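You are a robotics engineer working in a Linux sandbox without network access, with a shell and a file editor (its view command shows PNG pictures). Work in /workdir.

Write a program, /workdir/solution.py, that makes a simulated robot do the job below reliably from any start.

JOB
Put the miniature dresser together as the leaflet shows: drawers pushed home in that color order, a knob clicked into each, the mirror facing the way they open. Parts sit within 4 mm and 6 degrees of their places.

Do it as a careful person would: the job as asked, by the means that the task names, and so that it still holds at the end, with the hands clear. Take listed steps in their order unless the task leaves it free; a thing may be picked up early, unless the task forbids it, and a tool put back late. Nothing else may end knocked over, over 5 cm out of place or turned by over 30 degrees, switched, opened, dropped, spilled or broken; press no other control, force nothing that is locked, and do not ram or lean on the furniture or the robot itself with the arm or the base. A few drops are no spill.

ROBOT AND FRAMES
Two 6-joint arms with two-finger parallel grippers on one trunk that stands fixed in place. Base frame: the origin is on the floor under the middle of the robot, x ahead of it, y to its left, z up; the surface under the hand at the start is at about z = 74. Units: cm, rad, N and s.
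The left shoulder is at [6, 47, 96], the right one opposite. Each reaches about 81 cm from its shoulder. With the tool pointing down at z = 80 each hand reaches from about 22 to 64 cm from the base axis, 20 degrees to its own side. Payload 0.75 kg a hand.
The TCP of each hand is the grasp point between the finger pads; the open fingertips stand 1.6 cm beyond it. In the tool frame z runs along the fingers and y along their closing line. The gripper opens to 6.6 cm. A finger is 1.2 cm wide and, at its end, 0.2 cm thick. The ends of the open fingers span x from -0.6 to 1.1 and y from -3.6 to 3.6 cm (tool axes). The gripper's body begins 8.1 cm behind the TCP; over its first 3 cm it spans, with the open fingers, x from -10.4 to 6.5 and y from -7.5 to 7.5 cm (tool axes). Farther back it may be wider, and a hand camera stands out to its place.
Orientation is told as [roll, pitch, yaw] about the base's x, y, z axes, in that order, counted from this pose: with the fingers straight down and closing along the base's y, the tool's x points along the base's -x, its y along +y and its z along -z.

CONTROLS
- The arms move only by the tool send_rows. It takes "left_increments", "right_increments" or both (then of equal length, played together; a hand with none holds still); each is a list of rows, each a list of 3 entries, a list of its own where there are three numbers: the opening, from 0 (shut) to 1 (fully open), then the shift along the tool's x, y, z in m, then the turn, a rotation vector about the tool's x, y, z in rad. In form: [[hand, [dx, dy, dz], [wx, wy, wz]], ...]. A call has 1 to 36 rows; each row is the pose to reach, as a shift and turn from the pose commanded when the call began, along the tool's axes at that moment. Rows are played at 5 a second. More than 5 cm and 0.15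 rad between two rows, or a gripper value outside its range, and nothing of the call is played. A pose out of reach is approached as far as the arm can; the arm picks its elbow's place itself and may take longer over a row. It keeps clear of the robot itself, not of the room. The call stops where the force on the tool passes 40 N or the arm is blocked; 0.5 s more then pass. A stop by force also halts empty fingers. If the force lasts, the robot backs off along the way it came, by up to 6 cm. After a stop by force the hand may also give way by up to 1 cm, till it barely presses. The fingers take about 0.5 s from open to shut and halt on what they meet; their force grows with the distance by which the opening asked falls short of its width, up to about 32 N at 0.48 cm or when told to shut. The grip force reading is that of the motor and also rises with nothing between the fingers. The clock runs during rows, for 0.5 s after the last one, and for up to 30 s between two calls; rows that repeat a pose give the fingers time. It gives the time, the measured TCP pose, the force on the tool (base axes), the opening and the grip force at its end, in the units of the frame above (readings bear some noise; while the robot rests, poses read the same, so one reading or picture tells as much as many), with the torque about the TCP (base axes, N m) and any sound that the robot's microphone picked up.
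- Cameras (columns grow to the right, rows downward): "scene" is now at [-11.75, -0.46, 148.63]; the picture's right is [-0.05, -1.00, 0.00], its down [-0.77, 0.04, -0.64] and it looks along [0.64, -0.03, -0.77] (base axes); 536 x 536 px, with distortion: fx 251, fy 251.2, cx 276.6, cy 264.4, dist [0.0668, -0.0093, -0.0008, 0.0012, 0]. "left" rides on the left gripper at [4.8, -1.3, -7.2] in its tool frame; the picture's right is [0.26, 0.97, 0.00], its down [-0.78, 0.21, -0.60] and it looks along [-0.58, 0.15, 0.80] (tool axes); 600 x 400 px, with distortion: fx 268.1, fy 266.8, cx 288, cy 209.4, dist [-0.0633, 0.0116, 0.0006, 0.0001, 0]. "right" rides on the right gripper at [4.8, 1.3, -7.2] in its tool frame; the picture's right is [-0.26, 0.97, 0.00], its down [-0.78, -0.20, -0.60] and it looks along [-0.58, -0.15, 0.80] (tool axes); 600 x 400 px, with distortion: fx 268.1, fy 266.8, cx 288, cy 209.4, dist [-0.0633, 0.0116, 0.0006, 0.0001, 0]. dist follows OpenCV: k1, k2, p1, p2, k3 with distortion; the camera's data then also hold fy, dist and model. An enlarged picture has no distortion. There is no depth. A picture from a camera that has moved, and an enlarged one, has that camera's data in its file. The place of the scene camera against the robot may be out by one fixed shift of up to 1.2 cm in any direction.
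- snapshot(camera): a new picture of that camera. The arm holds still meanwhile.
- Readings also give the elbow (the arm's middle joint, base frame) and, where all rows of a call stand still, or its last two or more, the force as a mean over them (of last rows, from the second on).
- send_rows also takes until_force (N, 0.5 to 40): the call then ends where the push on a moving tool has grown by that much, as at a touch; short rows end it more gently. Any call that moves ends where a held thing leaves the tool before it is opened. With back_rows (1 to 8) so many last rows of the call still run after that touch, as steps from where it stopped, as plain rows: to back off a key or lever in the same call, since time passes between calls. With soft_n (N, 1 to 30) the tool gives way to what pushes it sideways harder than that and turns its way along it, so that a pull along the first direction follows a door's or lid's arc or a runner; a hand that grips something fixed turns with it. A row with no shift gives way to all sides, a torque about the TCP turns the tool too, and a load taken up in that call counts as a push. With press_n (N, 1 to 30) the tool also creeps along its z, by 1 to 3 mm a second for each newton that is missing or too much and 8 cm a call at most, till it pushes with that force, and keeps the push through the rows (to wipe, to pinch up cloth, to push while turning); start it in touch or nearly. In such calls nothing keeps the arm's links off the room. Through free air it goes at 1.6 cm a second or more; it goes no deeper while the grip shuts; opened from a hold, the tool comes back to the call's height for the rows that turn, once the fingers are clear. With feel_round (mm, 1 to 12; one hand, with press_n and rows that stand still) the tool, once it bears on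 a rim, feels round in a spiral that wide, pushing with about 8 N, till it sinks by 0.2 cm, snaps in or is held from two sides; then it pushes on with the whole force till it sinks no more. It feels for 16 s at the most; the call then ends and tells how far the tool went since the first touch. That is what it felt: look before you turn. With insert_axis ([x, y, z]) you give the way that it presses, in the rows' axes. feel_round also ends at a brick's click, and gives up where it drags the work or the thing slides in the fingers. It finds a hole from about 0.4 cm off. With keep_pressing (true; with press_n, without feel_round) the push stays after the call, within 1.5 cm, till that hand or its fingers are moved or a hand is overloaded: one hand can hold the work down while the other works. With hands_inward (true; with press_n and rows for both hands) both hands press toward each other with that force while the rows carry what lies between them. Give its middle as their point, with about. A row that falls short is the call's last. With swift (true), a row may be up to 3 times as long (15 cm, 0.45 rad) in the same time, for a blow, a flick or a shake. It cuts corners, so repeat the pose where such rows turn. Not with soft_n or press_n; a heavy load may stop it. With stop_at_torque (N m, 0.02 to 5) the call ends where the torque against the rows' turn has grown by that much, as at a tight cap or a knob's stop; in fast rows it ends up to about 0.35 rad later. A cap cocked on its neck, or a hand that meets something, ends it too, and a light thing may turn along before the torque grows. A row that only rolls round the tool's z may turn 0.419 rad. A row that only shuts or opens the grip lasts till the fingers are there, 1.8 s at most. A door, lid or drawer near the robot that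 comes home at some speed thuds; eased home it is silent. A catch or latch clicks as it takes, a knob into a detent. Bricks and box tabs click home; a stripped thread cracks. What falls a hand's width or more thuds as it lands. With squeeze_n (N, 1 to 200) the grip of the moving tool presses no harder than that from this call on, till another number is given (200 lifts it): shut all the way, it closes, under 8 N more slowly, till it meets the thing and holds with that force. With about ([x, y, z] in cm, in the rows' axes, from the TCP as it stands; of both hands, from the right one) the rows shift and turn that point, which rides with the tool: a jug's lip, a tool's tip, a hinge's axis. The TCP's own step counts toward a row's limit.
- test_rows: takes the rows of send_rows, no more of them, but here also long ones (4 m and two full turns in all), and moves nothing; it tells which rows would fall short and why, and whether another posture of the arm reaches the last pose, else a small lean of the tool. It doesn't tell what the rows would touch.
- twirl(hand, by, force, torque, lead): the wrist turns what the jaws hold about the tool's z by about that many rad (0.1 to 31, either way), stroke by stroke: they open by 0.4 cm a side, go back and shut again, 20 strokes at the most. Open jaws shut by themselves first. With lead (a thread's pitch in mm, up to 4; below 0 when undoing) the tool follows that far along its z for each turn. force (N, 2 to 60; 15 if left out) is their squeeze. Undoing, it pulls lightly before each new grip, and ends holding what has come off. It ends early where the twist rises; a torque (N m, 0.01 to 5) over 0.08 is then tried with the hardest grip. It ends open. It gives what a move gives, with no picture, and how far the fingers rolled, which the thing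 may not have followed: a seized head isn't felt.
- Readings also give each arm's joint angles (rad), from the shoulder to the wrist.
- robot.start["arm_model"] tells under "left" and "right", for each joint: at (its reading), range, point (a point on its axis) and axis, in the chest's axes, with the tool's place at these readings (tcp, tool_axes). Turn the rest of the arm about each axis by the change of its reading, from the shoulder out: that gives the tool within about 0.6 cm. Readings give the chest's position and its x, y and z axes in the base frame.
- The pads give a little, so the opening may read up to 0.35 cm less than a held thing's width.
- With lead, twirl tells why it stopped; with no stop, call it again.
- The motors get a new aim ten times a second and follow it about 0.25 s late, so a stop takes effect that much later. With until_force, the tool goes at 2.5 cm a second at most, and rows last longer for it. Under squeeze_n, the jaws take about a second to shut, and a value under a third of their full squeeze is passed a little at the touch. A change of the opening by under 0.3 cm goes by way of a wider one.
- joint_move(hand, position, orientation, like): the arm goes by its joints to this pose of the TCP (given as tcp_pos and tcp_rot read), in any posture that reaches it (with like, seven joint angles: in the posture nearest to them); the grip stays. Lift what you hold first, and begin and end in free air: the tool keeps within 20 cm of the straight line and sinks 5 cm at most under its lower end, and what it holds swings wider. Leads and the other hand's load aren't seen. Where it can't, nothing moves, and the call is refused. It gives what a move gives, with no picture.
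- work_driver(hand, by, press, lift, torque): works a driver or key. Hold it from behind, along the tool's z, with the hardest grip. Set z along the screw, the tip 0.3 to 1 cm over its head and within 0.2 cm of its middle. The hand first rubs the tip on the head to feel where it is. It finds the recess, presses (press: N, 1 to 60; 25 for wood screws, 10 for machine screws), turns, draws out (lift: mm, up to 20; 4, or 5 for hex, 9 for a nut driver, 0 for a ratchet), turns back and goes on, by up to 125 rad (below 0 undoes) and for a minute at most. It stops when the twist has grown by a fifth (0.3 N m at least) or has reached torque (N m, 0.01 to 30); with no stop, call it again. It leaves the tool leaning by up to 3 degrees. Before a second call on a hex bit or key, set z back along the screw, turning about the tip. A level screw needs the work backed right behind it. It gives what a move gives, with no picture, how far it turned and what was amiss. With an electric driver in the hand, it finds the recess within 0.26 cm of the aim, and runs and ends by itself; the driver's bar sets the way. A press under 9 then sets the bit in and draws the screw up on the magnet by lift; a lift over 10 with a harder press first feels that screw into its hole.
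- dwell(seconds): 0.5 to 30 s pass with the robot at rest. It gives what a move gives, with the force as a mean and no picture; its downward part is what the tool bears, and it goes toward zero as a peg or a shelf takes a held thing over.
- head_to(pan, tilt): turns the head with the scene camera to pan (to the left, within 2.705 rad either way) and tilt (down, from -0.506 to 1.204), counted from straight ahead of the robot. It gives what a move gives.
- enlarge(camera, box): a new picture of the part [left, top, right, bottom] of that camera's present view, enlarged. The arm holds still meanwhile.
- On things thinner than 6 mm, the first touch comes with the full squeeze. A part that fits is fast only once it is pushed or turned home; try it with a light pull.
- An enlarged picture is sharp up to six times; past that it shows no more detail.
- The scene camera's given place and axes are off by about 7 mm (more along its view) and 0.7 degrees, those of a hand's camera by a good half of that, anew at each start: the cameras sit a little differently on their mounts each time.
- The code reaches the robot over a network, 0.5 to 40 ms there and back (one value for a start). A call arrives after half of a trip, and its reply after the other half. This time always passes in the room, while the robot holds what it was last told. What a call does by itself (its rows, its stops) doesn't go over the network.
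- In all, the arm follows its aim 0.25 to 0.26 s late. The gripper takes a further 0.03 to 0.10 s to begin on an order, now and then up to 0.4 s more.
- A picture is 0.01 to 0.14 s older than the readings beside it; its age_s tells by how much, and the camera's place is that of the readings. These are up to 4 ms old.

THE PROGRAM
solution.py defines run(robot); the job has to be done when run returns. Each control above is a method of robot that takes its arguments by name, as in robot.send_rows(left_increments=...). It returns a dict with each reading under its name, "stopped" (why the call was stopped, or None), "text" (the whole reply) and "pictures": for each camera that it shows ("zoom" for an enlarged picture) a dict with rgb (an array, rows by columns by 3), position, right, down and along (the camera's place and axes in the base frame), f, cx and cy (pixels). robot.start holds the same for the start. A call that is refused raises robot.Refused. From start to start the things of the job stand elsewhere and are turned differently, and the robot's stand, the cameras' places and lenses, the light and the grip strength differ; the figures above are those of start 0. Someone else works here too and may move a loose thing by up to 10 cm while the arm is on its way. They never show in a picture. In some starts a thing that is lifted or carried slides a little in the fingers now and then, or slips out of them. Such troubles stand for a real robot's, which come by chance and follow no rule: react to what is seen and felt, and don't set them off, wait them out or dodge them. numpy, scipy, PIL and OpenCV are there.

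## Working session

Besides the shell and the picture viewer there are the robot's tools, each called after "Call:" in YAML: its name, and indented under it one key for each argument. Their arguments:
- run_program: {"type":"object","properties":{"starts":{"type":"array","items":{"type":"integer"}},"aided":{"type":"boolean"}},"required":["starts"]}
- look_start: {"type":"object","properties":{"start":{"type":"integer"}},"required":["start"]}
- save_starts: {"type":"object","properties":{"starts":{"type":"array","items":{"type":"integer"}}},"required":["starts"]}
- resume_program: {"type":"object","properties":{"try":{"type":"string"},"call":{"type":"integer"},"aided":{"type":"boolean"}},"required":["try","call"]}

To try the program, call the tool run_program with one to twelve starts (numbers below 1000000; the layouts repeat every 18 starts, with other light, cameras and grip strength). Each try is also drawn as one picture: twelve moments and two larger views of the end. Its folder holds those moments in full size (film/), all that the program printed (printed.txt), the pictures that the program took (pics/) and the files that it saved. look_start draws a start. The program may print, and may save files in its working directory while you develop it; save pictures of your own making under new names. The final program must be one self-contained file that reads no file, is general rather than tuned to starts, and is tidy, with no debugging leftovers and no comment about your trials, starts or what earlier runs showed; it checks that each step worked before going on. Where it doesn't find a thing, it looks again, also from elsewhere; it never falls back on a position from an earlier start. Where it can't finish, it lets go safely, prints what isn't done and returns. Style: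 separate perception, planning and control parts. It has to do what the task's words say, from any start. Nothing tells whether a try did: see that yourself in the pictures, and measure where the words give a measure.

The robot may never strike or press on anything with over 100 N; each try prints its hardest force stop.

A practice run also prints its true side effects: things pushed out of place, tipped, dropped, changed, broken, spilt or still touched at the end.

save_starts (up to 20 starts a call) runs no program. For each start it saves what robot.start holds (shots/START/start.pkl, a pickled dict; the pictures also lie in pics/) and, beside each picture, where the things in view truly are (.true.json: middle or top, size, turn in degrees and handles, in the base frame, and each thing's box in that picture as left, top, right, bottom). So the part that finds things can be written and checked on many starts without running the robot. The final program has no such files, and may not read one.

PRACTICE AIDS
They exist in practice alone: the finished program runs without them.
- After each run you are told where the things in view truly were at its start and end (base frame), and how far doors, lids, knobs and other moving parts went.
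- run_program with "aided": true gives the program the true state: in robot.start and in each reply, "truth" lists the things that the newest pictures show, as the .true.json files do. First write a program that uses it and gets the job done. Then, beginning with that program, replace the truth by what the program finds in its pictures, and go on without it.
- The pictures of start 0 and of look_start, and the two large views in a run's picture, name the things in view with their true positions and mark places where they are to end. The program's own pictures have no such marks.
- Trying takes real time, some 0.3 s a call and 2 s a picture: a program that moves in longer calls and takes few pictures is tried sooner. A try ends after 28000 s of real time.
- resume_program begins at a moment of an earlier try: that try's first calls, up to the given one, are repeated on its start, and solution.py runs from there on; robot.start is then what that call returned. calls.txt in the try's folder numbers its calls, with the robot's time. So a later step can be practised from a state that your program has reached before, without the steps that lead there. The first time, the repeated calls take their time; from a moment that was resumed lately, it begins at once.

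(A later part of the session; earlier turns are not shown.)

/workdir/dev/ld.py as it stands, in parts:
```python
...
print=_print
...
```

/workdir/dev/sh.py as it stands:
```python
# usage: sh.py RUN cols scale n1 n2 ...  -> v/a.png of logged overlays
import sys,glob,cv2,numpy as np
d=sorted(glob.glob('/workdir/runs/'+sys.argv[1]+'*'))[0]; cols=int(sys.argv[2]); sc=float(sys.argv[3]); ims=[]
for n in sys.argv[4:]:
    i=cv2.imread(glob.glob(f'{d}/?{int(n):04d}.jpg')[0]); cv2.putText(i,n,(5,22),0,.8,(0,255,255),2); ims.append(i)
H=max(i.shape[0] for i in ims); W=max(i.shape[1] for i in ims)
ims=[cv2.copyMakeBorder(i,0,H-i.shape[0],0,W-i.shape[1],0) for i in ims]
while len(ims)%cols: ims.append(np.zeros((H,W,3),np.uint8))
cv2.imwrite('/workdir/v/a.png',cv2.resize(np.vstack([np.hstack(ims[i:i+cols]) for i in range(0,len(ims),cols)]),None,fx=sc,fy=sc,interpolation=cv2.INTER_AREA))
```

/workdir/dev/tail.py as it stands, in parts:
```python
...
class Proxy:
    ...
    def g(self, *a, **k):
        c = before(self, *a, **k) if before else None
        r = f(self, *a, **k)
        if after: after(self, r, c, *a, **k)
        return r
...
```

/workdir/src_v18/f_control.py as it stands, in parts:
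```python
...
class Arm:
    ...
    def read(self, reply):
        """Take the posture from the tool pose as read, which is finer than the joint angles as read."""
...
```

Call:
run_program:
  starts: [108,109,110,111,112,113,114,115,116,117,118,119]

```text
start 108: the program ran to its end; ended at 1123 s after 625 calls; force stops 0; side effects: none; picture: runs/035_start108/film.png
truly, at the start (base frame, cm): miniature dresser middle [37.4, 2.5, 85.7], turned -9.0 degrees; shelf board middle [40.0, -18.7, 78.6], turned -90.0 degrees; shelf board middle [46.0, -18.7, 78.6], turned -90.0 degrees; shelf board middle [52.0, -18.7, 78.6], turned -90.0 degrees; dresser top middle [48.5, -33.8, 75.2], turned -2.0 degrees; oval mirror middle [34.0, -18.7, 78.3], turned -90.0 degrees; blue drawer middle [33.8, 16.3, 78.4], turned 115.0 degrees; teal drawer middle [53.1, 27.4, 78.4], turned 60.0 degrees; green drawer middle [40.1, 28.6, 78.4], turned 42.0 degrees; cream drawer middle [45.0, 14.9, 78.4], turned -36.0 degrees; copper knob middle [37.0, -27.2, 75.4], turned 13.0 degrees; copper knob middle [32.5, -35.7, 75.8], turned 90.0 degrees; copper knob middle [27.4, -33.9, 75.4], turned -15.0 degrees; leaflet middle [64.2, 15.3, 99.5], turned -90.0 degrees; door key middle [36.3, 37.5, 77.5], turned -90.0 degrees; thumb nut middle [33.0, 44.0, 74.8], turned 90.0 degrees
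truly, at the end (base frame, cm): miniature dresser middle [47.3, 0.0, 85.7], turned -91.0 degrees; shelf board middle [47.1, 0.0, 82.7], turned 89.0 degrees; shelf board middle [47.0, 0.0, 87.4], turned -90.0 degrees; shelf board middle [47.0, 0.0, 92.1], turned -90.0 degrees; dresser top middle [47.2, 0.0, 97.8], turned -91.0 degrees; oval mirror middle [48.4, -0.1, 101.7], turned -91.0 degrees; blue drawer middle [47.1, 0.1, 80.3], turned -91.0 degrees; teal drawer middle [47.1, 0.1, 85.0], turned -91.0 degrees; green drawer middle [47.0, 0.1, 89.7], turned -91.0 degrees; cream drawer middle [47.1, 0.1, 94.4], turned -91.0 degrees; copper knob middle [42.0, 0.1, 89.7], turned 89.0 degrees; copper knob middle [42.1, 0.1, 94.4], turned 89.0 degrees; copper knob middle [42.0, 0.1, 80.3], turned -91.0 degrees; copper knob middle [42.0, 0.1, 85.0], turned 89.0 degrees; door key middle [36.3, 37.5, 77.5], turned -90.0 degrees; thumb nut middle [33.0, 44.0, 74.8], turned 90.0 degrees
The dresser is together.
== end #625 t=1123 real=2349

start 109: the program ran to its end; ended at 1145 s after 667 calls; force stops 0; side effects: none; picture: runs/035_start109/film.png
truly, at the start (base frame, cm): miniature dresser middle [49.8, -2.2, 85.7], turned -90.0 degrees; shelf board middle [40.0, -18.7, 78.6], turned -90.0 degrees; shelf board middle [46.0, -18.7, 78.6], turned -90.0 degrees; shelf board middle [52.0, -18.7, 78.6], turned -90.0 degrees; dresser top middle [49.4, -32.7, 75.2], turned -2.0 degrees; oval mirror middle [34.0, -18.7, 78.3], turned -90.0 degrees; blue drawer middle [40.3, 14.9, 78.4], turned -176.0 degrees; teal drawer middle [48.6, 23.1, 78.4], turned -8.0 degrees; green drawer middle [33.3, 26.4, 78.4], turned -172.0 degrees; cream drawer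 middle [53.3, 12.2, 78.4], turned -102.0 degrees; copper knob middle [27.9, -29.1, 75.4], turned 157.0 degrees; copper knob middle [36.3, -40.7, 75.4], turned -108.0 degrees; copper knob middle [36.4, -0.9, 75.4], turned -36.0 degrees; copper knob middle [29.0, -16.3, 75.4], turned 127.0 degrees; leaflet middle [64.1, 13.8, 99.5], turned -90.0 degrees; door key middle [36.3, 37.5, 77.5], turned -90.0 degrees
truly, at the end (base frame, cm): miniature dresser middle [46.3, -2.5, 85.7], turned -90.0 degrees; shelf board middle [46.0, -2.5, 82.7], turned 90.0 degrees; shelf board middle [46.0, -2.4, 87.4], turned -90.0 degrees; shelf board middle [46.0, -2.5, 92.1], turned -90.0 degrees; dresser top middle [46.2, -2.5, 97.8], turned -90.0 degrees; oval mirror middle [47.3, -2.5, 101.7], turned -90.0 degrees; blue drawer middle [46.0, -2.4, 80.3], turned -90.0 degrees; teal drawer middle [46.0, -2.4, 85.0], turned -90.0 degrees; green drawer middle [46.0, -2.4, 89.7], turned -90.0 degrees; cream drawer middle [46.0, -2.4, 94.4], turned -90.0 degrees; copper knob middle [41.0, -2.4, 89.7], turned 90.0 degrees; copper knob middle [41.0, -2.4, 80.3], turned -90.0 degrees; copper knob middle [41.0, -2.4, 94.4], turned 90.0 degrees; copper knob middle [41.0, -2.4, 85.0], turned 90.0 degrees; door key middle [36.3, 37.5, 77.5], turned -90.0 degrees; thumb nut middle [33.0, 44.0, 74.8], turned 90.0 degrees
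The dresser is together.
== end #667 t=1145 real=2488

start 110: the program ran to its end; ended at 1214 s after 695 calls; force stops 0; side effects: none; picture: runs/035_start110/film.png
truly, at the start (base frame, cm): miniature dresser middle [49.8, -12.2, 85.7], turned -90.0 degrees; shelf board middle [40.0, -28.7, 78.6], turned -90.0 degrees; shelf board middle [46.0, -28.7, 78.6], turned -90.0 degrees; shelf board middle [52.0, -28.7, 78.6], turned -90.0 degrees; dresser top middle [49.5, -43.4, 75.2], turned 0.0 degrees; oval mirror middle [34.0, -28.7, 78.3], turned -90.0 degrees; blue drawer middle [35.7, 15.0, 78.4], turned -90.0 degrees; teal drawer middle [50.6, 15.7, 78.4], turned 76.0 degrees; green drawer middle [30.2, -2.3, 78.4], turned 117.0 degrees; cream drawer middle [45.8, 2.2, 78.4], turned -31.0 degrees; copper knob middle [29.5, -25.7, 75.4], turned -25.0 degrees; copper knob middle [37.5, -16.1, 75.4], turned 32.0 degrees; copper knob middle [27.5, -31.6, 75.4], turned -159.0 degrees; leaflet middle [64.2, 5.3, 99.5], turned -90.0 degrees; door key middle [36.3, 27.5, 77.5], turned -90.0 degrees; thumb nut middle [33.0, 34.0, 74.8], turned 90.0 degrees
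truly, at the end (base frame, cm): miniature dresser middle [46.8, -11.5, 85.7], turned -93.0 degrees; shelf board middle [46.6, -11.5, 82.7], turned -93.0 degrees; shelf board middle [46.6, -11.5, 87.4], turned 87.0 degrees; shelf board middle [46.6, -11.4, 92.1], turned -94.0 degrees; dresser top middle [46.9, -11.4, 97.8], turned -94.0 degrees; oval mirror middle [48.0, -11.4, 101.7], turned -94.0 degrees; blue drawer middle [46.6, -11.4, 80.3], turned -93.0 degrees; teal drawer middle [46.6, -11.4, 85.0], turned -93.0 degrees; green drawer middle [46.6, -11.4, 89.7], turned -93.0 degrees; cream drawer middle [46.6, -11.4, 94.4], turned -93.0 degrees; copper knob middle [41.6, -11.1, 80.3], turned -93.0 degrees; copper knob middle [41.6, -11.1, 85.0], turned -93.0 degrees; copper knob middle [41.6, -11.1, 89.7], turned 86.0 degrees; copper knob middle [41.6, -11.1, 94.4], turned -93.0 degrees; thumb nut middle [33.0, 39.5, 74.8], turned 90.0 degrees; door key middle [36.3, 27.5, 77.5], turned -90.0 degrees
fit the green drawer's knob: the knob is not where it was thought to be
The dresser is together.
== end #695 t=1213 real=2515

start 111: the program ran to its end; ended at 1308 s after 636 calls; force stops 0; side effects: none; picture: runs/035_start111/film.png
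truly, at the start (base frame, cm): miniature dresser middle [55.3, -8.7, 85.7], turned -93.0 degrees; shelf board middle [45.0, -23.7, 78.6], turned -90.0 degrees; shelf board middle [51.0, -23.7, 78.6], turned -90.0 degrees; shelf board middle [57.0, -23.7, 78.6], turned -90.0 degrees; dresser top middle [53.2, -42.1, 75.2], turned -163.0 degrees; oval mirror middle [39.0, -23.7, 78.3], turned -90.0 degrees; blue drawer middle [42.0, 20.4, 78.4], turned 111.0 degrees; teal drawer middle [50.0, 4.0, 78.4], turned 2.0 degrees; green drawer middle [57.6, 19.2, 78.4], turned 99.0 degrees; cream drawer middle [45.8, -6.8, 78.4], turned 92.0 degrees; copper knob middle [42.1, -32.2, 75.4], turned -130.0 degrees; copper knob middle [37.5, -40.7, 75.8], turned 90.0 degrees; copper knob middle [32.0, -38.3, 75.4], turned 56.0 degrees; copper knob middle [36.8, -11.4, 75.4], turned 109.0 degrees; door key middle [41.3, 32.5, 77.5], turned -90.0 degrees; leaflet middle [69.2, 10.3, 99.5], turned -90.0 degrees
truly, at the end (base frame, cm): miniature dresser middle [47.7, -7.7, 85.7], turned -94.0 degrees; shelf board middle [47.5, -7.7, 82.7], turned 86.0 degrees; shelf board middle [47.5, -7.7, 87.4], turned -94.0 degrees; shelf board middle [47.4, -7.7, 92.1], turned -94.0 degrees; dresser top middle [47.6, -7.7, 97.8], turned -94.0 degrees; oval mirror middle [48.8, -7.8, 101.7], turned -94.0 degrees; blue drawer middle [47.5, -7.6, 80.3], turned -94.0 degrees; teal drawer middle [47.5, -7.6, 85.0], turned -94.0 degrees; green drawer middle [47.5, -7.6, 89.7], turned -94.0 degrees; cream drawer middle [47.5, -7.8, 94.4], turned -94.0 degrees; copper knob middle [42.5, -7.3, 85.0], turned -94.0 degrees; copper knob middle [42.5, -7.3, 89.7], turned -94.0 degrees; copper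 knob middle [42.5, -7.3, 80.3], turned 86.0 degrees; copper knob middle [42.5, -7.5, 94.4], turned -94.0 degrees; door key middle [41.3, 32.5, 77.5], turned -90.0 degrees; thumb nut middle [38.0, 39.0, 74.8], turned 90.0 degrees
lay the carcass down: the knob is not where it was thought to be
The dresser is together.
== end #636 t=1307 real=2814

start 112: the program ran to its end; ended at 1831 s after 922 calls; force stops 0; side effects: none; picture: runs/035_start112/film.png
truly, at the start (base frame, cm): miniature dresser middle [44.7, 0.5, 85.7], turned 92.0 degrees; shelf board middle [40.0, -13.7, 78.6], turned -90.0 degrees; shelf board middle [46.0, -13.7, 78.6], turned -90.0 degrees; shelf board middle [52.0, -13.7, 78.6], turned -90.0 degrees; dresser top middle [49.5, -28.4, 75.2], turned 0.0 degrees; oval mirror middle [34.0, -13.7, 78.3], turned -90.0 degrees; blue drawer middle [35.9, 16.8, 78.4], turned -178.0 degrees; teal drawer middle [46.0, 25.5, 78.4], turned 81.0 degrees; green drawer middle [34.9, 33.1, 78.4], turned -125.0 degrees; cream drawer middle [51.6, 11.8, 78.4], turned -171.0 degrees; copper knob middle [30.3, 9.9, 75.4], turned 65.0 degrees; copper knob middle [28.1, -31.6, 75.4], turned -76.0 degrees; copper knob middle [32.5, -2.6, 75.4], turned 136.0 degrees; leaflet middle [64.2, 20.3, 99.5], turned -90.0 degrees; door key middle [36.3, 42.5, 77.5], turned -90.0 degrees
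truly, at the end (base frame, cm): miniature dresser middle [49.4, -14.9, 82.1], turned 97.0 degrees; shelf board middle [48.7, -12.2, 82.1], turned 97.0 degrees; shelf board middle [49.3, -16.8, 82.0], turned 97.0 degrees; shelf board middle [49.7, -21.5, 81.8], turned 96.0 degrees; dresser top middle [56.8, 2.9, 79.4], turned -88.0 degrees; oval mirror middle [33.7, -13.6, 78.4], turned -90.0 degrees; blue drawer middle [48.4, -10.0, 82.1], turned 120.0 degrees; teal drawer middle [49.0, -14.6, 81.9], turned 120.0 degrees; green drawer middle [49.6, -19.4, 81.8], turned 96.0 degrees; cream drawer middle [38.3, -18.5, 80.3], turned -32.0 degrees; copper knob middle [43.9, -15.1, 82.0], turned 94.0 degrees; copper knob middle [43.4, -10.4, 82.1], turned 95.0 degrees; copper knob middle [44.5, -19.8, 81.8], turned 94.0 degrees; copper knob middle [37.5, -36.8, 74.9], turned 34.0 degrees; door key middle [36.3, 42.5, 77.5], turned -90.0 degrees; red t-shirt middle [36.6, -52.8, 77.4], its own corners (two of the hem, then the upper outer ends) [[27.8, -49.4, 74.2], [37.8, -62.1, 74.1], [40.2, -54.5, 74.1], [32.6, -44.3, 74.1]], the middle of its top edge [43.5, -48.3, 75.0], 21% lying open
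fit the blue drawer: the blue drawer sticks
fit the blue drawer: the blue has shifted in the fingers
fit the blue drawer: the blue has shifted in the fingers
fit the cream drawer's knob: the knob does not click into the cream drawer
fit the cream drawer's knob: the carcass is not where it was thought to be
fit the cream drawer's knob: the carcass is not where it was thought to be
fit the cream drawer's knob: the carcass is not where it was thought to be
fit the cream drawer's knob: the carcass is not where it was thought to be
fit the cream drawer's knob: the carcass is not where it was thought to be
fit the cream drawer's knob: the carcass is not where it was thought to be
Not done: fit the cream drawer's knob; fit the mirror
== end #922 t=1831 real=4176

start 113: the program ran to its end; ended at 1284 s after 739 calls; force stops 0; side effects: none; picture: runs/035_start113/film.png
truly, at the start (base frame, cm): miniature dresser middle [50.0, 1.8, 85.7], turned -89.0 degrees; shelf board middle [40.0, -13.7, 78.6], turned -90.0 degrees; shelf board middle [46.0, -13.7, 78.6], turned -90.0 degrees; shelf board middle [52.0, -13.7, 78.6], turned -90.0 degrees; dresser top middle [48.5, -29.8, 75.2], turned -5.0 degrees; oval mirror middle [34.0, -13.7, 78.3], turned -90.0 degrees; blue drawer middle [39.3, 2.6, 78.4], turned 109.0 degrees; teal drawer middle [51.9, 31.5, 78.4], turned -84.0 degrees; green drawer middle [33.2, 20.6, 78.4], turned -89.0 degrees; cream drawer middle [52.1, 13.4, 78.4], turned -12.0 degrees; copper knob middle [27.3, -30.2, 75.4], turned 20.0 degrees; copper knob middle [33.8, -22.1, 74.8], turned -178.0 degrees; copper knob middle [26.7, 6.7, 75.4], turned -89.0 degrees; leaflet middle [64.2, 20.3, 99.5], turned -90.0 degrees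; door key middle [36.3, 42.5, 77.5], turned -90.0 degrees
truly, at the end (base frame, cm): miniature dresser middle [47.2, 1.5, 85.7], turned -90.0 degrees; shelf board middle [47.0, 1.4, 82.7], turned -90.0 degrees; shelf board middle [47.0, 1.5, 87.4], turned -90.0 degrees; shelf board middle [47.0, 1.5, 92.1], turned -90.0 degrees; dresser top middle [47.1, 1.5, 97.8], turned -90.0 degrees; oval mirror middle [48.3, 1.5, 101.7], turned -90.0 degrees; blue drawer middle [47.0, 1.6, 80.3], turned -90.0 degrees; teal drawer middle [47.0, 1.6, 85.0], turned -90.0 degrees; green drawer middle [47.0, 1.6, 89.7], turned -90.0 degrees; cream drawer middle [47.0, 1.6, 94.4], turned -90.0 degrees; copper knob middle [41.9, 1.5, 80.3], turned -90.0 degrees; copper knob middle [41.9, 1.5, 94.4], turned 90.0 degrees; copper knob middle [41.9, 1.5, 85.0], turned -90.0 degrees; copper knob middle [41.9, 1.5, 89.7], turned -90.0 degrees; door key middle [36.3, 42.5, 77.5], turned -90.0 degrees; red t-shirt middle [36.6, -52.8, 77.4], its own corners (two of the hem, then the upper outer ends) [[27.8, -49.4, 74.2], [37.8, -62.1, 74.1], [40.2, -54.5, 74.1], [32.6, -44.3, 74.1]], the middle of its top edge [43.5, -48.3, 75.0], 21% lying open
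The dresser is together.
== end #739 t=1283 real=2700

start 114: the program ran to its end; ended at 1211 s after 679 calls; force stops 0; side effects: none; picture: runs/035_start114/film.png
truly, at the start (base frame, cm): miniature dresser middle [34.6, 3.1, 85.7], turned -157.0 degrees; shelf board middle [40.0, -18.7, 78.6], turned -90.0 degrees; shelf board middle [46.0, -18.7, 78.6], turned -90.0 degrees; shelf board middle [52.0, -18.7, 78.6], turned -90.0 degrees; dresser top middle [49.2, -35.1, 75.2], turned 175.0 degrees; oval mirror middle [34.0, -18.7, 78.3], turned -90.0 degrees; blue drawer middle [50.5, 30.9, 78.4], turned -24.0 degrees; teal drawer middle [44.7, 18.4, 78.4], turned -12.0 degrees; green drawer middle [31.9, 23.6, 78.4], turned -33.0 degrees; cream drawer middle [49.9, -2.6, 78.4], turned -79.0 degrees; copper knob middle [29.6, -28.8, 75.4], turned 110.0 degrees; copper knob middle [29.2, -17.4, 75.4], turned 71.0 degrees; copper knob middle [54.9, -11.1, 75.4], turned 22.0 degrees; copper knob middle [27.8, -40.3, 75.4], turned -24.0 degrees; leaflet middle [64.2, 15.3, 99.5], turned -90.0 degrees; door key middle [36.3, 37.5, 77.5], turned -90.0 degrees
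truly, at the end (base frame, cm): miniature dresser middle [46.6, -1.8, 85.7], turned -86.0 degrees; shelf board middle [46.3, -1.8, 82.7], turned 94.0 degrees; shelf board middle [46.3, -1.8, 87.4], turned -86.0 degrees; shelf board middle [46.3, -1.7, 92.1], turned -86.0 degrees; dresser top middle [46.5, -1.8, 97.8], turned -86.0 degrees; oval mirror middle [47.6, -1.6, 101.7], turned -85.0 degrees; blue drawer middle [46.3, -1.7, 80.3], turned -86.0 degrees; teal drawer middle [46.3, -1.7, 85.0], turned -86.0 degrees; green drawer middle [46.3, -1.7, 89.7], turned -86.0 degrees; cream drawer middle [46.3, -1.7, 94.4], turned -86.0 degrees; copper knob middle [41.3, -2.1, 85.0], turned 94.0 degrees; copper knob middle [41.3, -2.1, 89.7], turned -86.0 degrees; copper knob middle [41.3, -2.1, 94.4], turned 94.0 degrees; copper knob middle [41.3, -2.1, 80.3], turned -86.0 degrees; door key middle [36.3, 37.5, 77.5], turned -90.0 degrees; thumb nut middle [33.0, 44.0, 74.8], turned 90.0 degrees
The dresser is together.
== end #679 t=1211 real=2335

start 115: the program ran to its end; ended at 1311 s after 682 calls; force stops 0; side effects: none; picture: runs/035_start115/film.png
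truly, at the start (base frame, cm): miniature dresser middle [49.8, -2.2, 85.7], turned -90.0 degrees; shelf board middle [40.0, -18.7, 78.6], turned -90.0 degrees; shelf board middle [46.0, -18.7, 78.6], turned -90.0 degrees; shelf board middle [52.0, -18.7, 78.6], turned -90.0 degrees; dresser top middle [49.5, -33.4, 75.2], turned 0.0 degrees; oval mirror middle [34.0, -18.7, 78.3], turned -90.0 degrees; blue drawer middle [37.8, 18.6, 78.4], turned 163.0 degrees; teal drawer middle [50.9, 12.5, 78.4], turned -56.0 degrees; green drawer middle [48.6, 30.3, 78.4], turned -5.0 degrees; cream drawer middle [33.2, -0.2, 78.4], turned -93.0 degrees; copper knob middle [35.7, -26.2, 75.4], turned -131.0 degrees; copper knob middle [39.1, -27.9, 75.4], turned -81.0 degrees; copper knob middle [28.3, -24.7, 75.4], turned 17.0 degrees; copper knob middle [43.1, -11.3, 75.4], turned -54.0 degrees; leaflet middle [64.2, 15.3, 99.5], turned -90.0 degrees; door key middle [36.3, 37.5, 77.5], turned -90.0 degrees
truly, at the end (base frame, cm): miniature dresser middle [46.6, -1.7, 85.7], turned -88.0 degrees; shelf board middle [46.4, -1.7, 82.7], turned 92.0 degrees; shelf board middle [46.4, -1.7, 87.4], turned -88.0 degrees; shelf board middle [46.4, -1.7, 92.1], turned -88.0 degrees; dresser top middle [46.5, -1.8, 97.8], turned -88.0 degrees; oval mirror middle [47.7, -1.8, 101.7], turned -87.0 degrees; blue drawer middle [46.4, -1.7, 80.3], turned -88.0 degrees; teal drawer middle [46.4, -1.7, 85.0], turned -88.0 degrees; green drawer middle [46.4, -1.7, 89.7], turned -88.0 degrees; cream drawer middle [46.4, -1.9, 94.4], turned -88.0 degrees; copper knob middle [41.4, -1.9, 85.0], turned -88.0 degrees; copper knob middle [41.4, -1.9, 80.3], turned 92.0 degrees; copper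 knob middle [41.4, -2.1, 94.4], turned -88.0 degrees; copper knob middle [41.4, -1.9, 89.7], turned 92.0 degrees; door key middle [36.3, 37.5, 77.5], turned -90.0 degrees; thumb nut middle [33.0, 44.0, 74.8], turned 90.0 degrees
The dresser is together.
== end #682 t=1310 real=2589

start 116: the program ran to its end; ended at 1250 s after 699 calls; force stops 0; side effects: none; picture: runs/035_start116/film.png
truly, at the start (base frame, cm): miniature dresser middle [50.3, -3.2, 85.7], turned -87.0 degrees; shelf board middle [40.0, -18.7, 78.6], turned -90.0 degrees; shelf board middle [46.0, -18.7, 78.6], turned -90.0 degrees; shelf board middle [52.0, -18.7, 78.6], turned -90.0 degrees; dresser top middle [48.8, -35.7, 75.2], turned -22.0 degrees; oval mirror middle [34.0, -18.7, 78.3], turned -90.0 degrees; blue drawer middle [38.6, 11.4, 78.4], turned -142.0 degrees; teal drawer middle [46.2, 34.4, 78.4], turned 179.0 degrees; green drawer middle [33.6, 30.4, 78.4], turned -180.0 degrees; cream drawer middle [48.9, 22.0, 78.4], turned -24.0 degrees; copper knob middle [34.3, -4.2, 75.4], turned 45.0 degrees; copper knob middle [34.8, -0.1, 75.4], turned -62.0 degrees; copper knob middle [39.1, 0.9, 75.4], turned -55.0 degrees; copper knob middle [26.9, -27.8, 75.4], turned 47.0 degrees; leaflet middle [64.2, 15.3, 99.5], turned -90.0 degrees; door key middle [36.3, 37.5, 77.5], turned -90.0 degrees
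truly, at the end (base frame, cm): miniature dresser middle [45.2, -3.1, 85.7], turned -88.0 degrees; shelf board middle [45.0, -3.0, 82.7], turned 92.0 degrees; shelf board middle [44.9, -3.1, 87.4], turned -88.0 degrees; shelf board middle [44.9, -3.0, 92.1], turned -88.0 degrees; dresser top middle [45.1, -3.0, 97.8], turned -88.0 degrees; oval mirror middle [46.2, -3.0, 101.7], turned -88.0 degrees; blue drawer middle [45.0, -3.0, 80.3], turned -88.0 degrees; teal drawer middle [45.0, -3.0, 85.0], turned -88.0 degrees; green drawer middle [45.0, -3.0, 89.7], turned -88.0 degrees; cream drawer middle [45.0, -3.0, 94.4], turned -88.0 degrees; copper knob middle [39.9, -3.1, 89.7], turned 92.0 degrees; copper knob middle [39.9, -3.1, 85.0], turned -88.0 degrees; copper knob middle [39.9, -3.1, 94.4], turned 92.0 degrees; copper knob middle [39.9, -3.1, 80.3], turned 92.0 degrees; door key middle [36.3, 37.5, 77.5], turned -90.0 degrees; thumb nut middle [33.0, 44.0, 74.8], turned 90.0 degrees
The dresser is together.
== end #699 t=1249 real=2610

start 117: the program ran to its end; ended at 1169 s after 651 calls; force stops 0; side effects: none; picture: runs/035_start117/film.png
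truly, at the start (base frame, cm): miniature dresser middle [44.1, -4.6, 85.7], turned -88.0 degrees; shelf board middle [40.0, -18.7, 78.6], turned -90.0 degrees; shelf board middle [46.0, -18.7, 78.6], turned -90.0 degrees; shelf board middle [52.0, -18.7, 78.6], turned -90.0 degrees; dresser top middle [49.9, -35.1, 75.2], turned 0.0 degrees; oval mirror middle [34.0, -18.7, 78.3], turned -90.0 degrees; blue drawer middle [36.6, 11.7, 78.4], turned -109.0 degrees; teal drawer middle [48.8, 26.0, 78.4], turned -106.0 degrees; green drawer middle [33.8, 25.0, 78.4], turned -90.0 degrees; cream drawer middle [49.2, 12.5, 78.4], turned -92.0 degrees; copper knob middle [29.1, 3.2, 75.4], turned 176.0 degrees; copper knob middle [30.9, -26.2, 75.4], turned 73.0 degrees; copper knob middle [40.1, -27.8, 75.4], turned 81.0 degrees; leaflet middle [64.2, 15.3, 99.5], turned -90.0 degrees; door key middle [36.3, 37.5, 77.5], turned -90.0 degrees; red t-shirt middle [36.6, -57.8, 77.4], its own corners (two of the hem, then the upper outer ends) [[27.8, -54.4, 74.2], [37.8, -67.1, 74.1], [40.2, -59.5, 74.1], [32.6, -49.3, 74.1]], the middle of its top edge [43.5, -53.3, 75.0], 21% lying open
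truly, at the end (base frame, cm): miniature dresser middle [46.1, -3.1, 85.7], turned -89.0 degrees; shelf board middle [45.8, -3.1, 82.7], turned -89.0 degrees; shelf board middle [45.8, -3.1, 87.4], turned -89.0 degrees; shelf board middle [45.8, -3.1, 92.1], turned -89.0 degrees; dresser top middle [46.0, -3.1, 97.8], turned -89.0 degrees; oval mirror middle [47.2, -3.1, 101.7], turned -89.0 degrees; blue drawer middle [45.8, -3.0, 80.3], turned -89.0 degrees; teal drawer middle [45.8, -3.2, 85.0], turned -89.0 degrees; green drawer middle [45.8, -3.0, 89.7], turned -89.0 degrees; cream drawer middle [45.8, -3.0, 94.4], turned -89.0 degrees; copper knob middle [40.8, -3.1, 80.3], turned -89.0 degrees; copper knob middle [40.8, -3.1, 94.4], turned 91.0 degrees; copper knob middle [40.8, -3.2, 85.0], turned 91.0 degrees; copper knob middle [40.8, -3.1, 89.7], turned -89.0 degrees; door key middle [36.3, 37.5, 77.5], turned -90.0 degrees; thumb nut middle [33.0, 44.0, 74.8], turned 90.0 degrees
The dresser is together.
== end #651 t=1168 real=2410

start 118: the program ran to its end; ended at 1447 s after 837 calls; force stops 0; side effects: none; picture: runs/035_start118/film.png
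truly, at the start (base frame, cm): miniature dresser middle [55.0, -3.0, 85.7], turned -98.0 degrees; shelf board middle [45.0, -23.7, 78.6], turned -90.0 degrees; shelf board middle [51.0, -23.7, 78.6], turned -90.0 degrees; shelf board middle [57.0, -23.7, 78.6], turned -90.0 degrees; dresser top middle [54.4, -40.6, 75.2], turned 59.0 degrees; oval mirror middle [39.0, -23.7, 78.3], turned -90.0 degrees; blue drawer middle [45.3, 0.0, 78.4], turned 90.0 degrees; teal drawer middle [55.3, 19.1, 78.4], turned -79.0 degrees; green drawer middle [47.5, 20.2, 78.4], turned 78.0 degrees; cream drawer middle [36.1, 13.6, 78.4], turned 37.0 degrees; copper knob middle [42.1, -10.6, 75.4], turned 50.0 degrees; copper knob middle [40.2, -45.4, 75.4], turned 140.0 degrees; copper knob middle [46.6, -8.3, 75.4], turned 93.0 degrees; copper knob middle [30.8, -45.2, 75.4], turned 71.0 degrees; door key middle [41.3, 32.5, 77.5], turned -90.0 degrees; leaflet middle [69.2, 10.3, 99.5], turned -90.0 degrees
truly, at the end (base frame, cm): miniature dresser middle [46.6, 1.5, 85.7], turned -78.0 degrees; shelf board middle [46.3, 1.5, 82.7], turned -78.0 degrees; shelf board middle [46.3, 1.5, 87.4], turned -78.0 degrees; shelf board middle [46.3, 1.5, 92.1], turned -78.0 degrees; dresser top middle [46.5, 1.6, 97.8], turned -78.0 degrees; oval mirror middle [47.6, 1.8, 101.7], turned -79.0 degrees; blue drawer middle [46.3, 1.5, 80.3], turned -78.0 degrees; teal drawer middle [46.3, 1.6, 85.0], turned -78.0 degrees; green drawer middle [46.3, 1.6, 89.7], turned -78.0 degrees; cream drawer middle [46.3, 1.6, 94.4], turned -78.0 degrees; copper knob middle [41.4, 0.5, 94.4], turned 102.0 degrees; copper knob middle [41.4, 0.5, 80.3], turned -78.0 degrees; copper knob middle [41.4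, 0.5, 89.7], turned 102.0 degrees; copper knob middle [41.4, 0.5, 85.0], turned 102.0 degrees; door key middle [41.3, 32.5, 77.5], turned -90.0 degrees; thumb nut middle [38.0, 39.0, 74.8], turned 90.0 degrees
fit the mirror: the mirror does not go home
The dresser is together.
== end #837 t=1446 real=3014

start 119: the program ran to its end; ended at 1260 s after 746 calls; force stops 0; side effects: none; picture: runs/035_start119/film.png
truly, at the start (base frame, cm): miniature dresser middle [39.7, 3.1, 85.7], turned 3.0 degrees; shelf board middle [45.0, -13.7, 78.6], turned -90.0 degrees; shelf board middle [51.0, -13.7, 78.6], turned -90.0 degrees; shelf board middle [57.0, -13.7, 78.6], turned -90.0 degrees; dresser top middle [54.3, -28.4, 75.2], turned 1.0 degrees; oval mirror middle [39.0, -13.7, 78.3], turned -90.0 degrees; blue drawer middle [39.8, 17.0, 78.4], turned -100.0 degrees; teal drawer middle [58.2, 27.8, 78.4], turned -82.0 degrees; green drawer middle [45.7, 30.0, 78.4], turned -68.0 degrees; cream drawer middle [57.6, 16.1, 78.4], turned -17.0 degrees; copper knob middle [32.7, -24.5, 75.4], turned -117.0 degrees; copper knob middle [34.0, -11.1, 75.4], turned 12.0 degrees; red t-shirt middle [41.6, -52.8, 77.4], its own corners (two of the hem, then the upper outer ends) [[32.8, -49.4, 74.2], [42.8, -62.1, 74.1], [45.2, -54.5, 74.1], [37.6, -44.3, 74.1]], the middle of its top edge [48.5, -48.3, 75.0], 21% lying open; leaflet middle [69.2, 20.3, 99.5], turned -90.0 degrees; door key middle [41.3, 42.5, 77.5], turned -90.0 degrees
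truly, at the end (base frame, cm): miniature dresser middle [45.1, 2.2, 85.7], turned -88.0 degrees; shelf board middle [44.9, 2.2, 82.7], turned -88.0 degrees; shelf board middle [44.9, 2.3, 87.4], turned -88.0 degrees; shelf board middle [44.9, 2.3, 92.1], turned -88.0 degrees; dresser top middle [45.0, 2.2, 97.8], turned -88.0 degrees; oval mirror middle [46.2, 2.3, 101.7], turned -88.0 degrees; blue drawer middle [44.9, 2.3, 80.3], turned -88.0 degrees; teal drawer middle [44.9, 2.3, 85.0], turned -88.0 degrees; green drawer middle [44.9, 2.3, 89.7], turned -88.0 degrees; cream drawer middle [44.9, 2.3, 94.4], turned -88.0 degrees; copper knob middle [39.8, 2.2, 80.3], turned -88.0 degrees; copper knob middle [39.8, 2.2, 89.7], turned -88.0 degrees; copper knob middle [39.8, 2.2, 94.4], turned 92.0 degrees; copper knob middle [39.8, 2.2, 85.0], turned -88.0 degrees; door key middle [41.3, 42.5, 77.5], turned -90.0 degrees; thumb nut middle [38.0, 49.0, 74.8], turned 90.0 degrees
The dresser is together.
== end #746 t=1260 real=2507
```

```bash
cd /workdir && sed -n "/== 19 fit the cream drawer's knob/,\$p" runs/035_start112/trace.txt | head -60 | cut -c1-220; grep -n "blue drawer" -A0 runs/035_start112/trace.txt | cut -c1-150
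```

```text
== 19 fit the cream drawer's knob  #773 t=1345 real=2716
   plan knob right last=True from [ 55. -13.  77.] along [ 0.46  0.2  -0.87] to [39.  3. 95.] along [ 0.87  0.16 -0.46] cam [ 0.49 -0.35  0.8 ] 4.6s
   #775 look r 0.80/102 hand 0.13 0.2 | knob q0.70 0.25 0.1  1.3s 
   #778 fingers (0,) -> 1.56
   #782 look l 0.93/190 hand 0.12 0.1 | carcass q0.89 0.16 0.1  2.2s 
   #785 fingers (0,) -> 2.30
   #788 look r 0.72/447 0.77/253 hand 0.08 0.4 | knob q0.84 0.16 1.0 | carcass q0.86 0.24 0.2 | cream q0.90 0.13 0.9  5.8s WIDE
        seen [-0.1  -0.34  2.12  0.33  1.34 -1.09]
   #789 guide [-0.02 -0.08  1.55  0.15  0.1   0.11] [-3.0, -12.5, -0.6] w1.56
   #791 look r 0.71/393 0.74/205 hand 0.02 0.6 | knob q0.83 0.01 0.1 | carcass q0.88 0.21 0.3 | cream q0.77 0.13 0.2  3.4s 
        seen [ 0.07 -0.02  1.77 -0.2  -0.49  0.62]
   #792 guide [-0.1   0.13  0.83  0.1  -0.1  -0.14] [-3.9, -9.4, 1.9] w1.56
   #793 guide [ 0.12 -0.02  1.66  0.15 -0.19 -0.16] [5.0, 13.7, -4.0] w1.56
   #794 guide [ 0.08 -0.01  0.83  0.05  0.    0.21] [-4.4, -11.6, -0.1] w1.56
   #795 guide [-0.09 -0.01  1.64  0.12 -0.06 -0.09] [4.3, 15.0, -3.5] w1.56
   #796 guide [ 0.04 -0.08  0.97  0.3  -0.08  0.08] [-4.6, -11.5, 0.8] w1.56
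   #797 guide [ 0.04  0.14  1.74  0.03 -0.16 -0.45] [4.7, 12.6, -3.1] w1.56
   #798 guide [ 0.09  0.03  0.94  0.08 -0.17 -0.08] [-4.4, -11.8, 0.3] w1.56
   #799 guide [-0.11 -0.    0.41  0.05  0.16  0.09] [-7.6, -12.8, 2.3] w1.56
   #800 guide [-0.14 -0.04  0.37  0.01  0.32  0.27] [-8.9, -15.0, 1.6] w1.56
   #801 guide [-0.15 -0.13  0.28 -0.2   0.45  0.3 ] [-10.6, -17.1, 0.9] w1.56
   #802 guide [-0.08 -0.14 -0.34 -0.28  0.46  0.18] [-7.5, -13.0, 2.3] w1.56
   #803 guide [-0.12 -0.16 -0.35 -0.28  0.46  0.18] [-11.2, -15.4, 3.0] w1.56
   #804 guide [-0.24 -0.21 -0.4  -0.23  0.6   0.24] [-12.2, -17.0, 3.7] w1.56
   #805 guide [-0.33 -0.25 -0.52 -0.35  0.72  0.35] [-12.7, -17.3, 3.0] w1.56
fit the cream drawer's knob: the knob does not click into the cream drawer
== 19 fit the cream drawer's knob  #806 t=1403 real=2850 c53
   #807 fingers (4.2,) -> 4.21
   #813 TEXT heard: thud, thud
   #816 survey missing ['cream', 'green', 'teal', 'blue', 'carcass', 'top', 'shelf', 'shelf', 'shelf', 'knob', 'knob', 'knob'] moved [('mirror', 0.5)] 106.0s
   plan knob right last=True from [ 26. -41. 110.] along [ 0.   -0.01 -1.  ] to [39.  3. 95.] along [ 0.88  0.31 -0.37] cam [ 0.48 -0.62  0.62] 0.0s
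   #820 look l FAIL hand 0.00 0.0 | carcass q0.00 0.00 0.0  1.5s 
fit the cream drawer's knob: the carcass is not where it was thought to be
== 19 fit the cream drawer's knob  #820 t=1460 real=3050 c54
   #828 survey missing ['cream', 'green', 'teal', 'blue', 'carcass', 'top', 'shelf', 'shelf', 'shelf', 'knob', 'knob', 'knob'] moved [] 108.0s
   plan knob right last=True from [ 26. -41. 110.] along [ 0.01 -0.   -1.  ] to [39.  3. 95.] along [ 0.88  0.31 -0.37] cam [ 0.48 -0.62  0.62] 0.0s
   #832 look l FAIL hand 0.00 0.0 | carcass q0.00 0.00 0.0  1.4s 
fit the cream drawer's knob: the carcass is not where it was thought to be
== 19 fit the cream drawer's knob  #832 t=1514 real=3223 c55
   #840 survey missing ['cream', 'green', 'teal', 'blue', 'carcass', 'top', 'shelf', 'shelf', 'shelf', 'knob', 'knob', 'knob'] moved [] 105.7s
   plan knob right last=True from [ 26. -41. 110.] along [ 0.   -0.01 -1.  ] to [39.  3. 95.] along [ 0.88  0.31 -0.37] cam [ 0.48 -0.62  0.62] 0.0s
   #844 look l FAIL hand 0.00 0.0 | carcass q0.00 0.00 0.0  1.4s 
fit the cream drawer's knob: the carcass is not where it was thought to be
== 19 fit the cream drawer's knob  #844 t=1568 real=3394 c56
   #852 survey missing ['cream', 'green', 'teal', 'blue', 'carcass', 'top', 'shelf', 'shelf', 'shelf', 'knob', 'knob', 'knob'] moved [] 111.2s
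   plan knob right last=True from [ 26. -41. 110.] along [ 0.01 -0.01 -1.  ] to [39.  3. 95.] along [ 0.88  0.31 -0.37] cam [ 0.48 -0.62  0.62] 0.0s
   #856 look l FAIL hand 0.00 0.0 | carcass q0.00 0.00 0.0  1.4s 
fit the cream drawer's knob: the carcass is not where it was thought to be
== 19 fit the cream drawer's knob  #856 t=1621 real=3568 c57
   #864 survey missing ['cream', 'green', 'teal', 'blue', 'carcass', 'top', 'shelf', 'shelf', 'shelf', 'knob', 'knob', 'knob'] moved [] 114.0s
   plan knob right last=True from [ 26. -41. 110.] along [ 0.01 -0.01 -1.  ] to [39.  3. 95.] along [ 0.88  0.31 -0.37] cam [ 0.48 -0.62  0.62] 0.0s
   #868 look l FAIL hand 0.00 0.0 | carcass q0.00 0.00 0.0  1.6s 
fit the cream drawer's knob: the carcass is not where it was thought to be
== 19 fit the cream drawer's knob  #868 t=1675 real=3744 c58
   #876 survey missing ['cream', 'green', 'teal', 'blue', 'carcass', 'top', 'shelf', 'shelf', 'shelf', 'knob', 'knob', 'knob'] moved [] 114.9s
   plan knob right last=True from [ 26. -41. 110.] along [ 0.   -0.01 -1.  ] to [39.  3. 95.] along [ 0.88  0.31 -0.37] cam [ 0.48 -0.62  0.62] 0.0s
   #880 look l FAIL hand 0.00 0.0 | carcass q0.00 0.00 0.0  1.2s 
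fit the cream drawer's knob: the carcass is not where it was thought to be
   #888 survey missing ['cream', 'green', 'teal', 'blue', 'carcass', 'top', 'shelf', 'shelf', 'shelf', 'knob', 'knob', 'knob'] moved [] 111.5s
   plan knob right last=True from [ 26. -41. 110.] along [-0.   -0.01 -1.  ] to [ 38. -31.  78.] along [-0.2   0.45 -0.87] cam [ 0.35 -0.8  -0.5 ] 0.4s
299:== 13 fit the blue drawer  #461 t=774 real=1518
--
322:fit the blue drawer: the blue drawer sticks
323:== 13 fit the blue drawer  #488 t=820 real=1618 c50
--
340:fit the blue drawer: the blue has shifted in the fingers
341:== 13 fit the blue drawer  #522 t=886 real=1761 c51
--
358:fit the blue drawer: the blue has shifted in the fingers
359:== 13 fit the blue drawer  #556 t=958 real=1882 c52
--
398:== 16 fit the blue drawer's knob  #635 t=1117 real=2183
```

View /workdir/runs/035_start112/film.png

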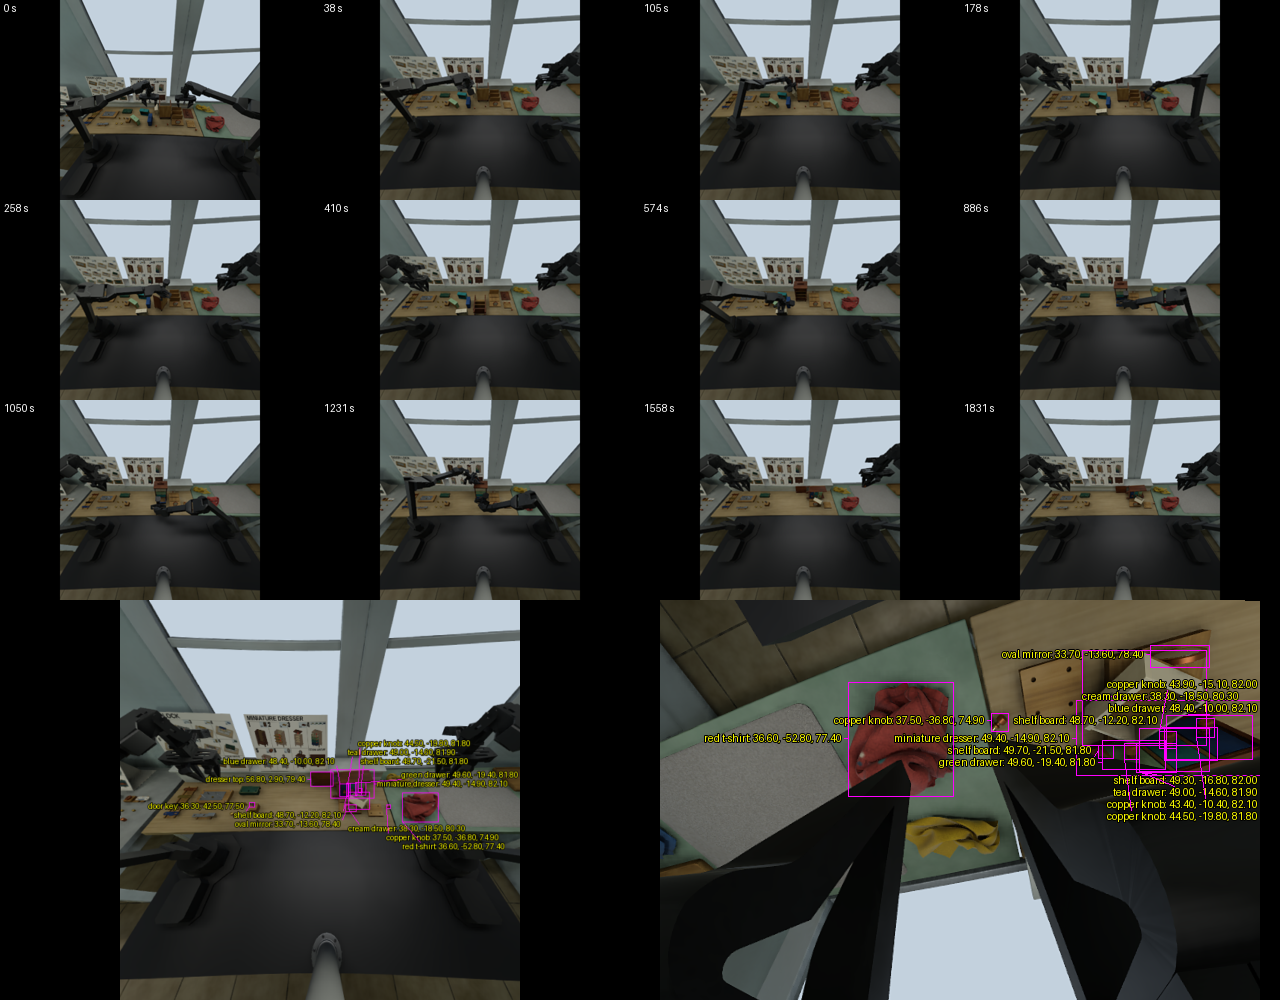

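```bash
cd /workdir && cat > dev/t150.py <<'EOF'
exec(open('/workdir/dev/ld.py').read())
servo,log=pickle.load(open('runs/035_start112/log.pkl','rb'))
for n,name,k,r in log:
    if 798<=n<=815 and name!='enlarge' and name!='snapshot':
        print(n,name,[x for x in k if 'incr' in x], len(k.get('left_increments',k.get('right_increments',[]))),'R',r.get('right_tcp_pos'),r.get('right_ft_force'),r.get('right_gripper_width'),'L',r.get('left_tcp_pos'),r.get('left_ft_force'),r.get('left_gripper_width'),r.get('heard'),r.get('stopped'))
EOF
OMP_NUM_THREADS=1 python dev/t150.py; python - <<'EOF'
import glob,re
# knob presses: the guide lines before each click / abort
for f in sorted(glob.glob('/workdir/runs/03[45]_*/trace.txt')):
    s=open(f).read()
    for blk in re.findall(r"== \d+ fit the \w+ drawer's knob.*?(?===|\Z)",s,re.S):
        L=blk.split('\n'); g=[l for l in L if ' guide ' in l]
        if not g: continue
        last=re.findall(r'-?\d+\.\d*',g[-1])
        lat=(float(last[0])**2+float(last[1])**2)**.5
        if lat>0.3 or 'does not' in blk: print(f.split('/')[-2],L[0][6:30],'lat %.2f'%lat,'h',last[2],'snap' if 'heard' in blk else '', 'ABORT' if 'does not' in blk else '')
EOF
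```

```text
798 send_rows ['right_increments'] 5 R [37.57, 2.54, 94.73] [-4.4, -11.8, 0.3] 1.56 L [46.79, 3.66, 98.56] [4.1, 1.4, 8.1] 2.3 None None
799 send_rows ['right_increments'] 6 R [38.11, 2.7, 94.77] [-7.6, -12.8, 2.3] 1.56 L [46.85, 3.66, 98.56] [5.7, -0.7, 7.3] 2.3 None None
800 send_rows ['right_increments'] 3 R [38.15, 2.73, 94.74] [-8.9, -15.0, 1.6] 1.56 L [46.89, 3.66, 98.56] [4.5, -0.9, 7.6] 2.3 None None
801 send_rows ['right_increments'] 3 R [38.24, 2.76, 94.68] [-10.6, -17.1, 0.9] 1.56 L [46.95, 3.67, 98.56] [5.2, -1.9, 7.1] 2.3 None None
802 send_rows ['right_increments'] 3 R [38.86, 2.67, 94.63] [-7.5, -13.0, 2.3] 1.56 L [46.97, 3.66, 98.56] [5.0, -1.2, 5.3] 2.3 None None
803 send_rows ['right_increments'] 3 R [38.87, 2.72, 94.63] [-11.2, -15.4, 3.0] 1.56 L [46.97, 3.67, 98.56] [4.4, -0.7, 6.8] 2.3 None None
804 send_rows ['right_increments'] 3 R [38.92, 2.84, 94.63] [-12.2, -17.0, 3.7] 1.56 L [47.03, 3.72, 98.55] [5.4, 0.2, 6.4] 2.34 None None
805 send_rows ['right_increments'] 3 R [39.05, 2.92, 94.63] [-12.7, -17.3, 3.0] 1.56 L [47.13, 3.79, 98.55] [4.4, 0.0, 5.8] 2.34 None None
806 send_rows ['right_increments'] 2 R [39.03, 2.91, 94.65] [-5.5, -7.9, 2.3] 1.56 L [47.13, 3.79, 98.56] [3.5, 0.0, 6.8] 2.34 None None
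807 send_rows ['left_increments'] 1 R [38.91, 2.94, 94.63] [-4.6, -7.8, 2.4] 1.56 L [46.78, 3.62, 98.29] [-2.1, 3.1, 3.8] 4.21 None None
808 send_rows ['left_increments'] 5 R [38.91, 2.95, 94.62] [-3.7, -7.0, 2.8] 1.56 L [46.97, 7.17, 101.05] [13.2, -9.1, 0.1] 4.21 None None
809 joint_move [] 0 R [38.9, 2.96, 94.62] [-4.4, -6.2, 2.0] 1.56 L [46.94, 7.19, 101.1] [14.1, -8.7, 0.0] 4.21 None None
810 send_rows ['right_increments'] 5 R [35.91, 2.71, 94.56] [5.0, 15.4, -4.4] 1.56 L [46.93, 7.21, 101.1] [13.7, -8.7, -0.1] 4.21 None None
811 joint_move [] 0 R [35.9, 2.71, 94.56] [1.9, 7.8, -5.0] 1.56 L [46.92, 7.23, 101.11] [7.2, -4.8, -1.2] 4.21 None None
812 send_rows ['left_increments'] 17 R [35.9, 2.7, 94.63] [2.7, 7.5, -3.1] 1.56 L [26.04, 40.84, 110.0] [6.0, -2.5, 4.7] 4.21 None None
813 send_rows ['right_increments'] 30 R [26.0, -40.86, 110.1] [5.4, 2.3, 4.4] 1.56 L [25.97, 40.89, 109.93] [4.8, -2.2, 3.5] 4.21 thud, thud None
035_start109 fit the green drawer's k lat 0.35 h -0.25 snap 
035_start112 fit the cream drawer's k lat 0.41 h -0.52  ABORT
```

```bash
cd /workdir && python dev/sh.py 035_start112 1 1.2 788 791 2>&1 | tail -3; sed -n "/== 18 fit the green drawer's knob/,/== 19/p" runs/035_start112/trace.txt | cut -c1-200 | tail -22
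```

```text
   #740 fingers (0,) -> 1.56
   #744 look l 0.93/177 hand 0.06 0.1 | carcass q0.87 0.11 0.2  1.8s 
   #746 look l 0.94/160 hand 0.02 0.1 | carcass q0.87 0.02 0.1  1.7s 
   #749 fingers (0,) -> 2.30
   #752 look r 0.68/444 0.77/605 hand 0.16 0.6 | knob q0.70 0.13 0.5 | carcass q0.72 0.11 0.2 | green q0.76 0.18 0.2  7.1s 
        seen [-0.36 -0.07  2.32 -0.13  0.11 -0.21]
   #753 guide [ 0.37 -0.05  1.43 -0.02 -0.24 -0.45] [1.7, 6.0, -7.1] w1.56
   #755 look r 0.72/388 0.74/547 hand 0.09 0.2 | knob q0.67 0.01 0.2 | carcass q0.77 0.05 0.2 | green q0.72 0.11 0.8  4.9s WIDE
        seen [ 0.44  0.    1.43  0.07  0.21 -0.27]
   #756 guide [ 0.38  0.04  1.57  0.02 -0.08 -0.84] [-0.4, -1.6, 2.7] w1.56
   #758 look r 0.72/385 0.74/567 hand 0.03 0.1 | knob q0.64 0.01 0.1 | carcass q0.77 0.05 0.2 | green q0.72 0.01 0.1  3.4s 
        seen [ 0.36  0.04  1.57 -0.    0.08 -0.83]
   #759 guide [ 0.07 -0.02  0.94 -0.07 -0.04 -0.05] [-3.7, -11.1, 5.1] w1.56
   #760 guide [ 0.04  0.02  0.25  0.2  -0.07  0.23] [-3.5, -9.4, 3.9] w1.56
   #761 guide [-0.    0.04 -0.05  0.07  0.12 -0.14] [-4.4, -10.7, 4.9] w1.56
   #762 TEXT heard: snap
   #762 guide [ 0.01  0.16 -0.16  0.01 -0.03  0.07] [-6.0, -11.7, 5.4] w1.56
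   #764 fingers (3.0,) -> 3.04
   #766 fingers (4.2,) -> 4.21
   #773 front []
   #773 survey missing [] moved [] 6.5s
== 19 fit the cream drawer's knob  #773 t=1345 real=2716
```

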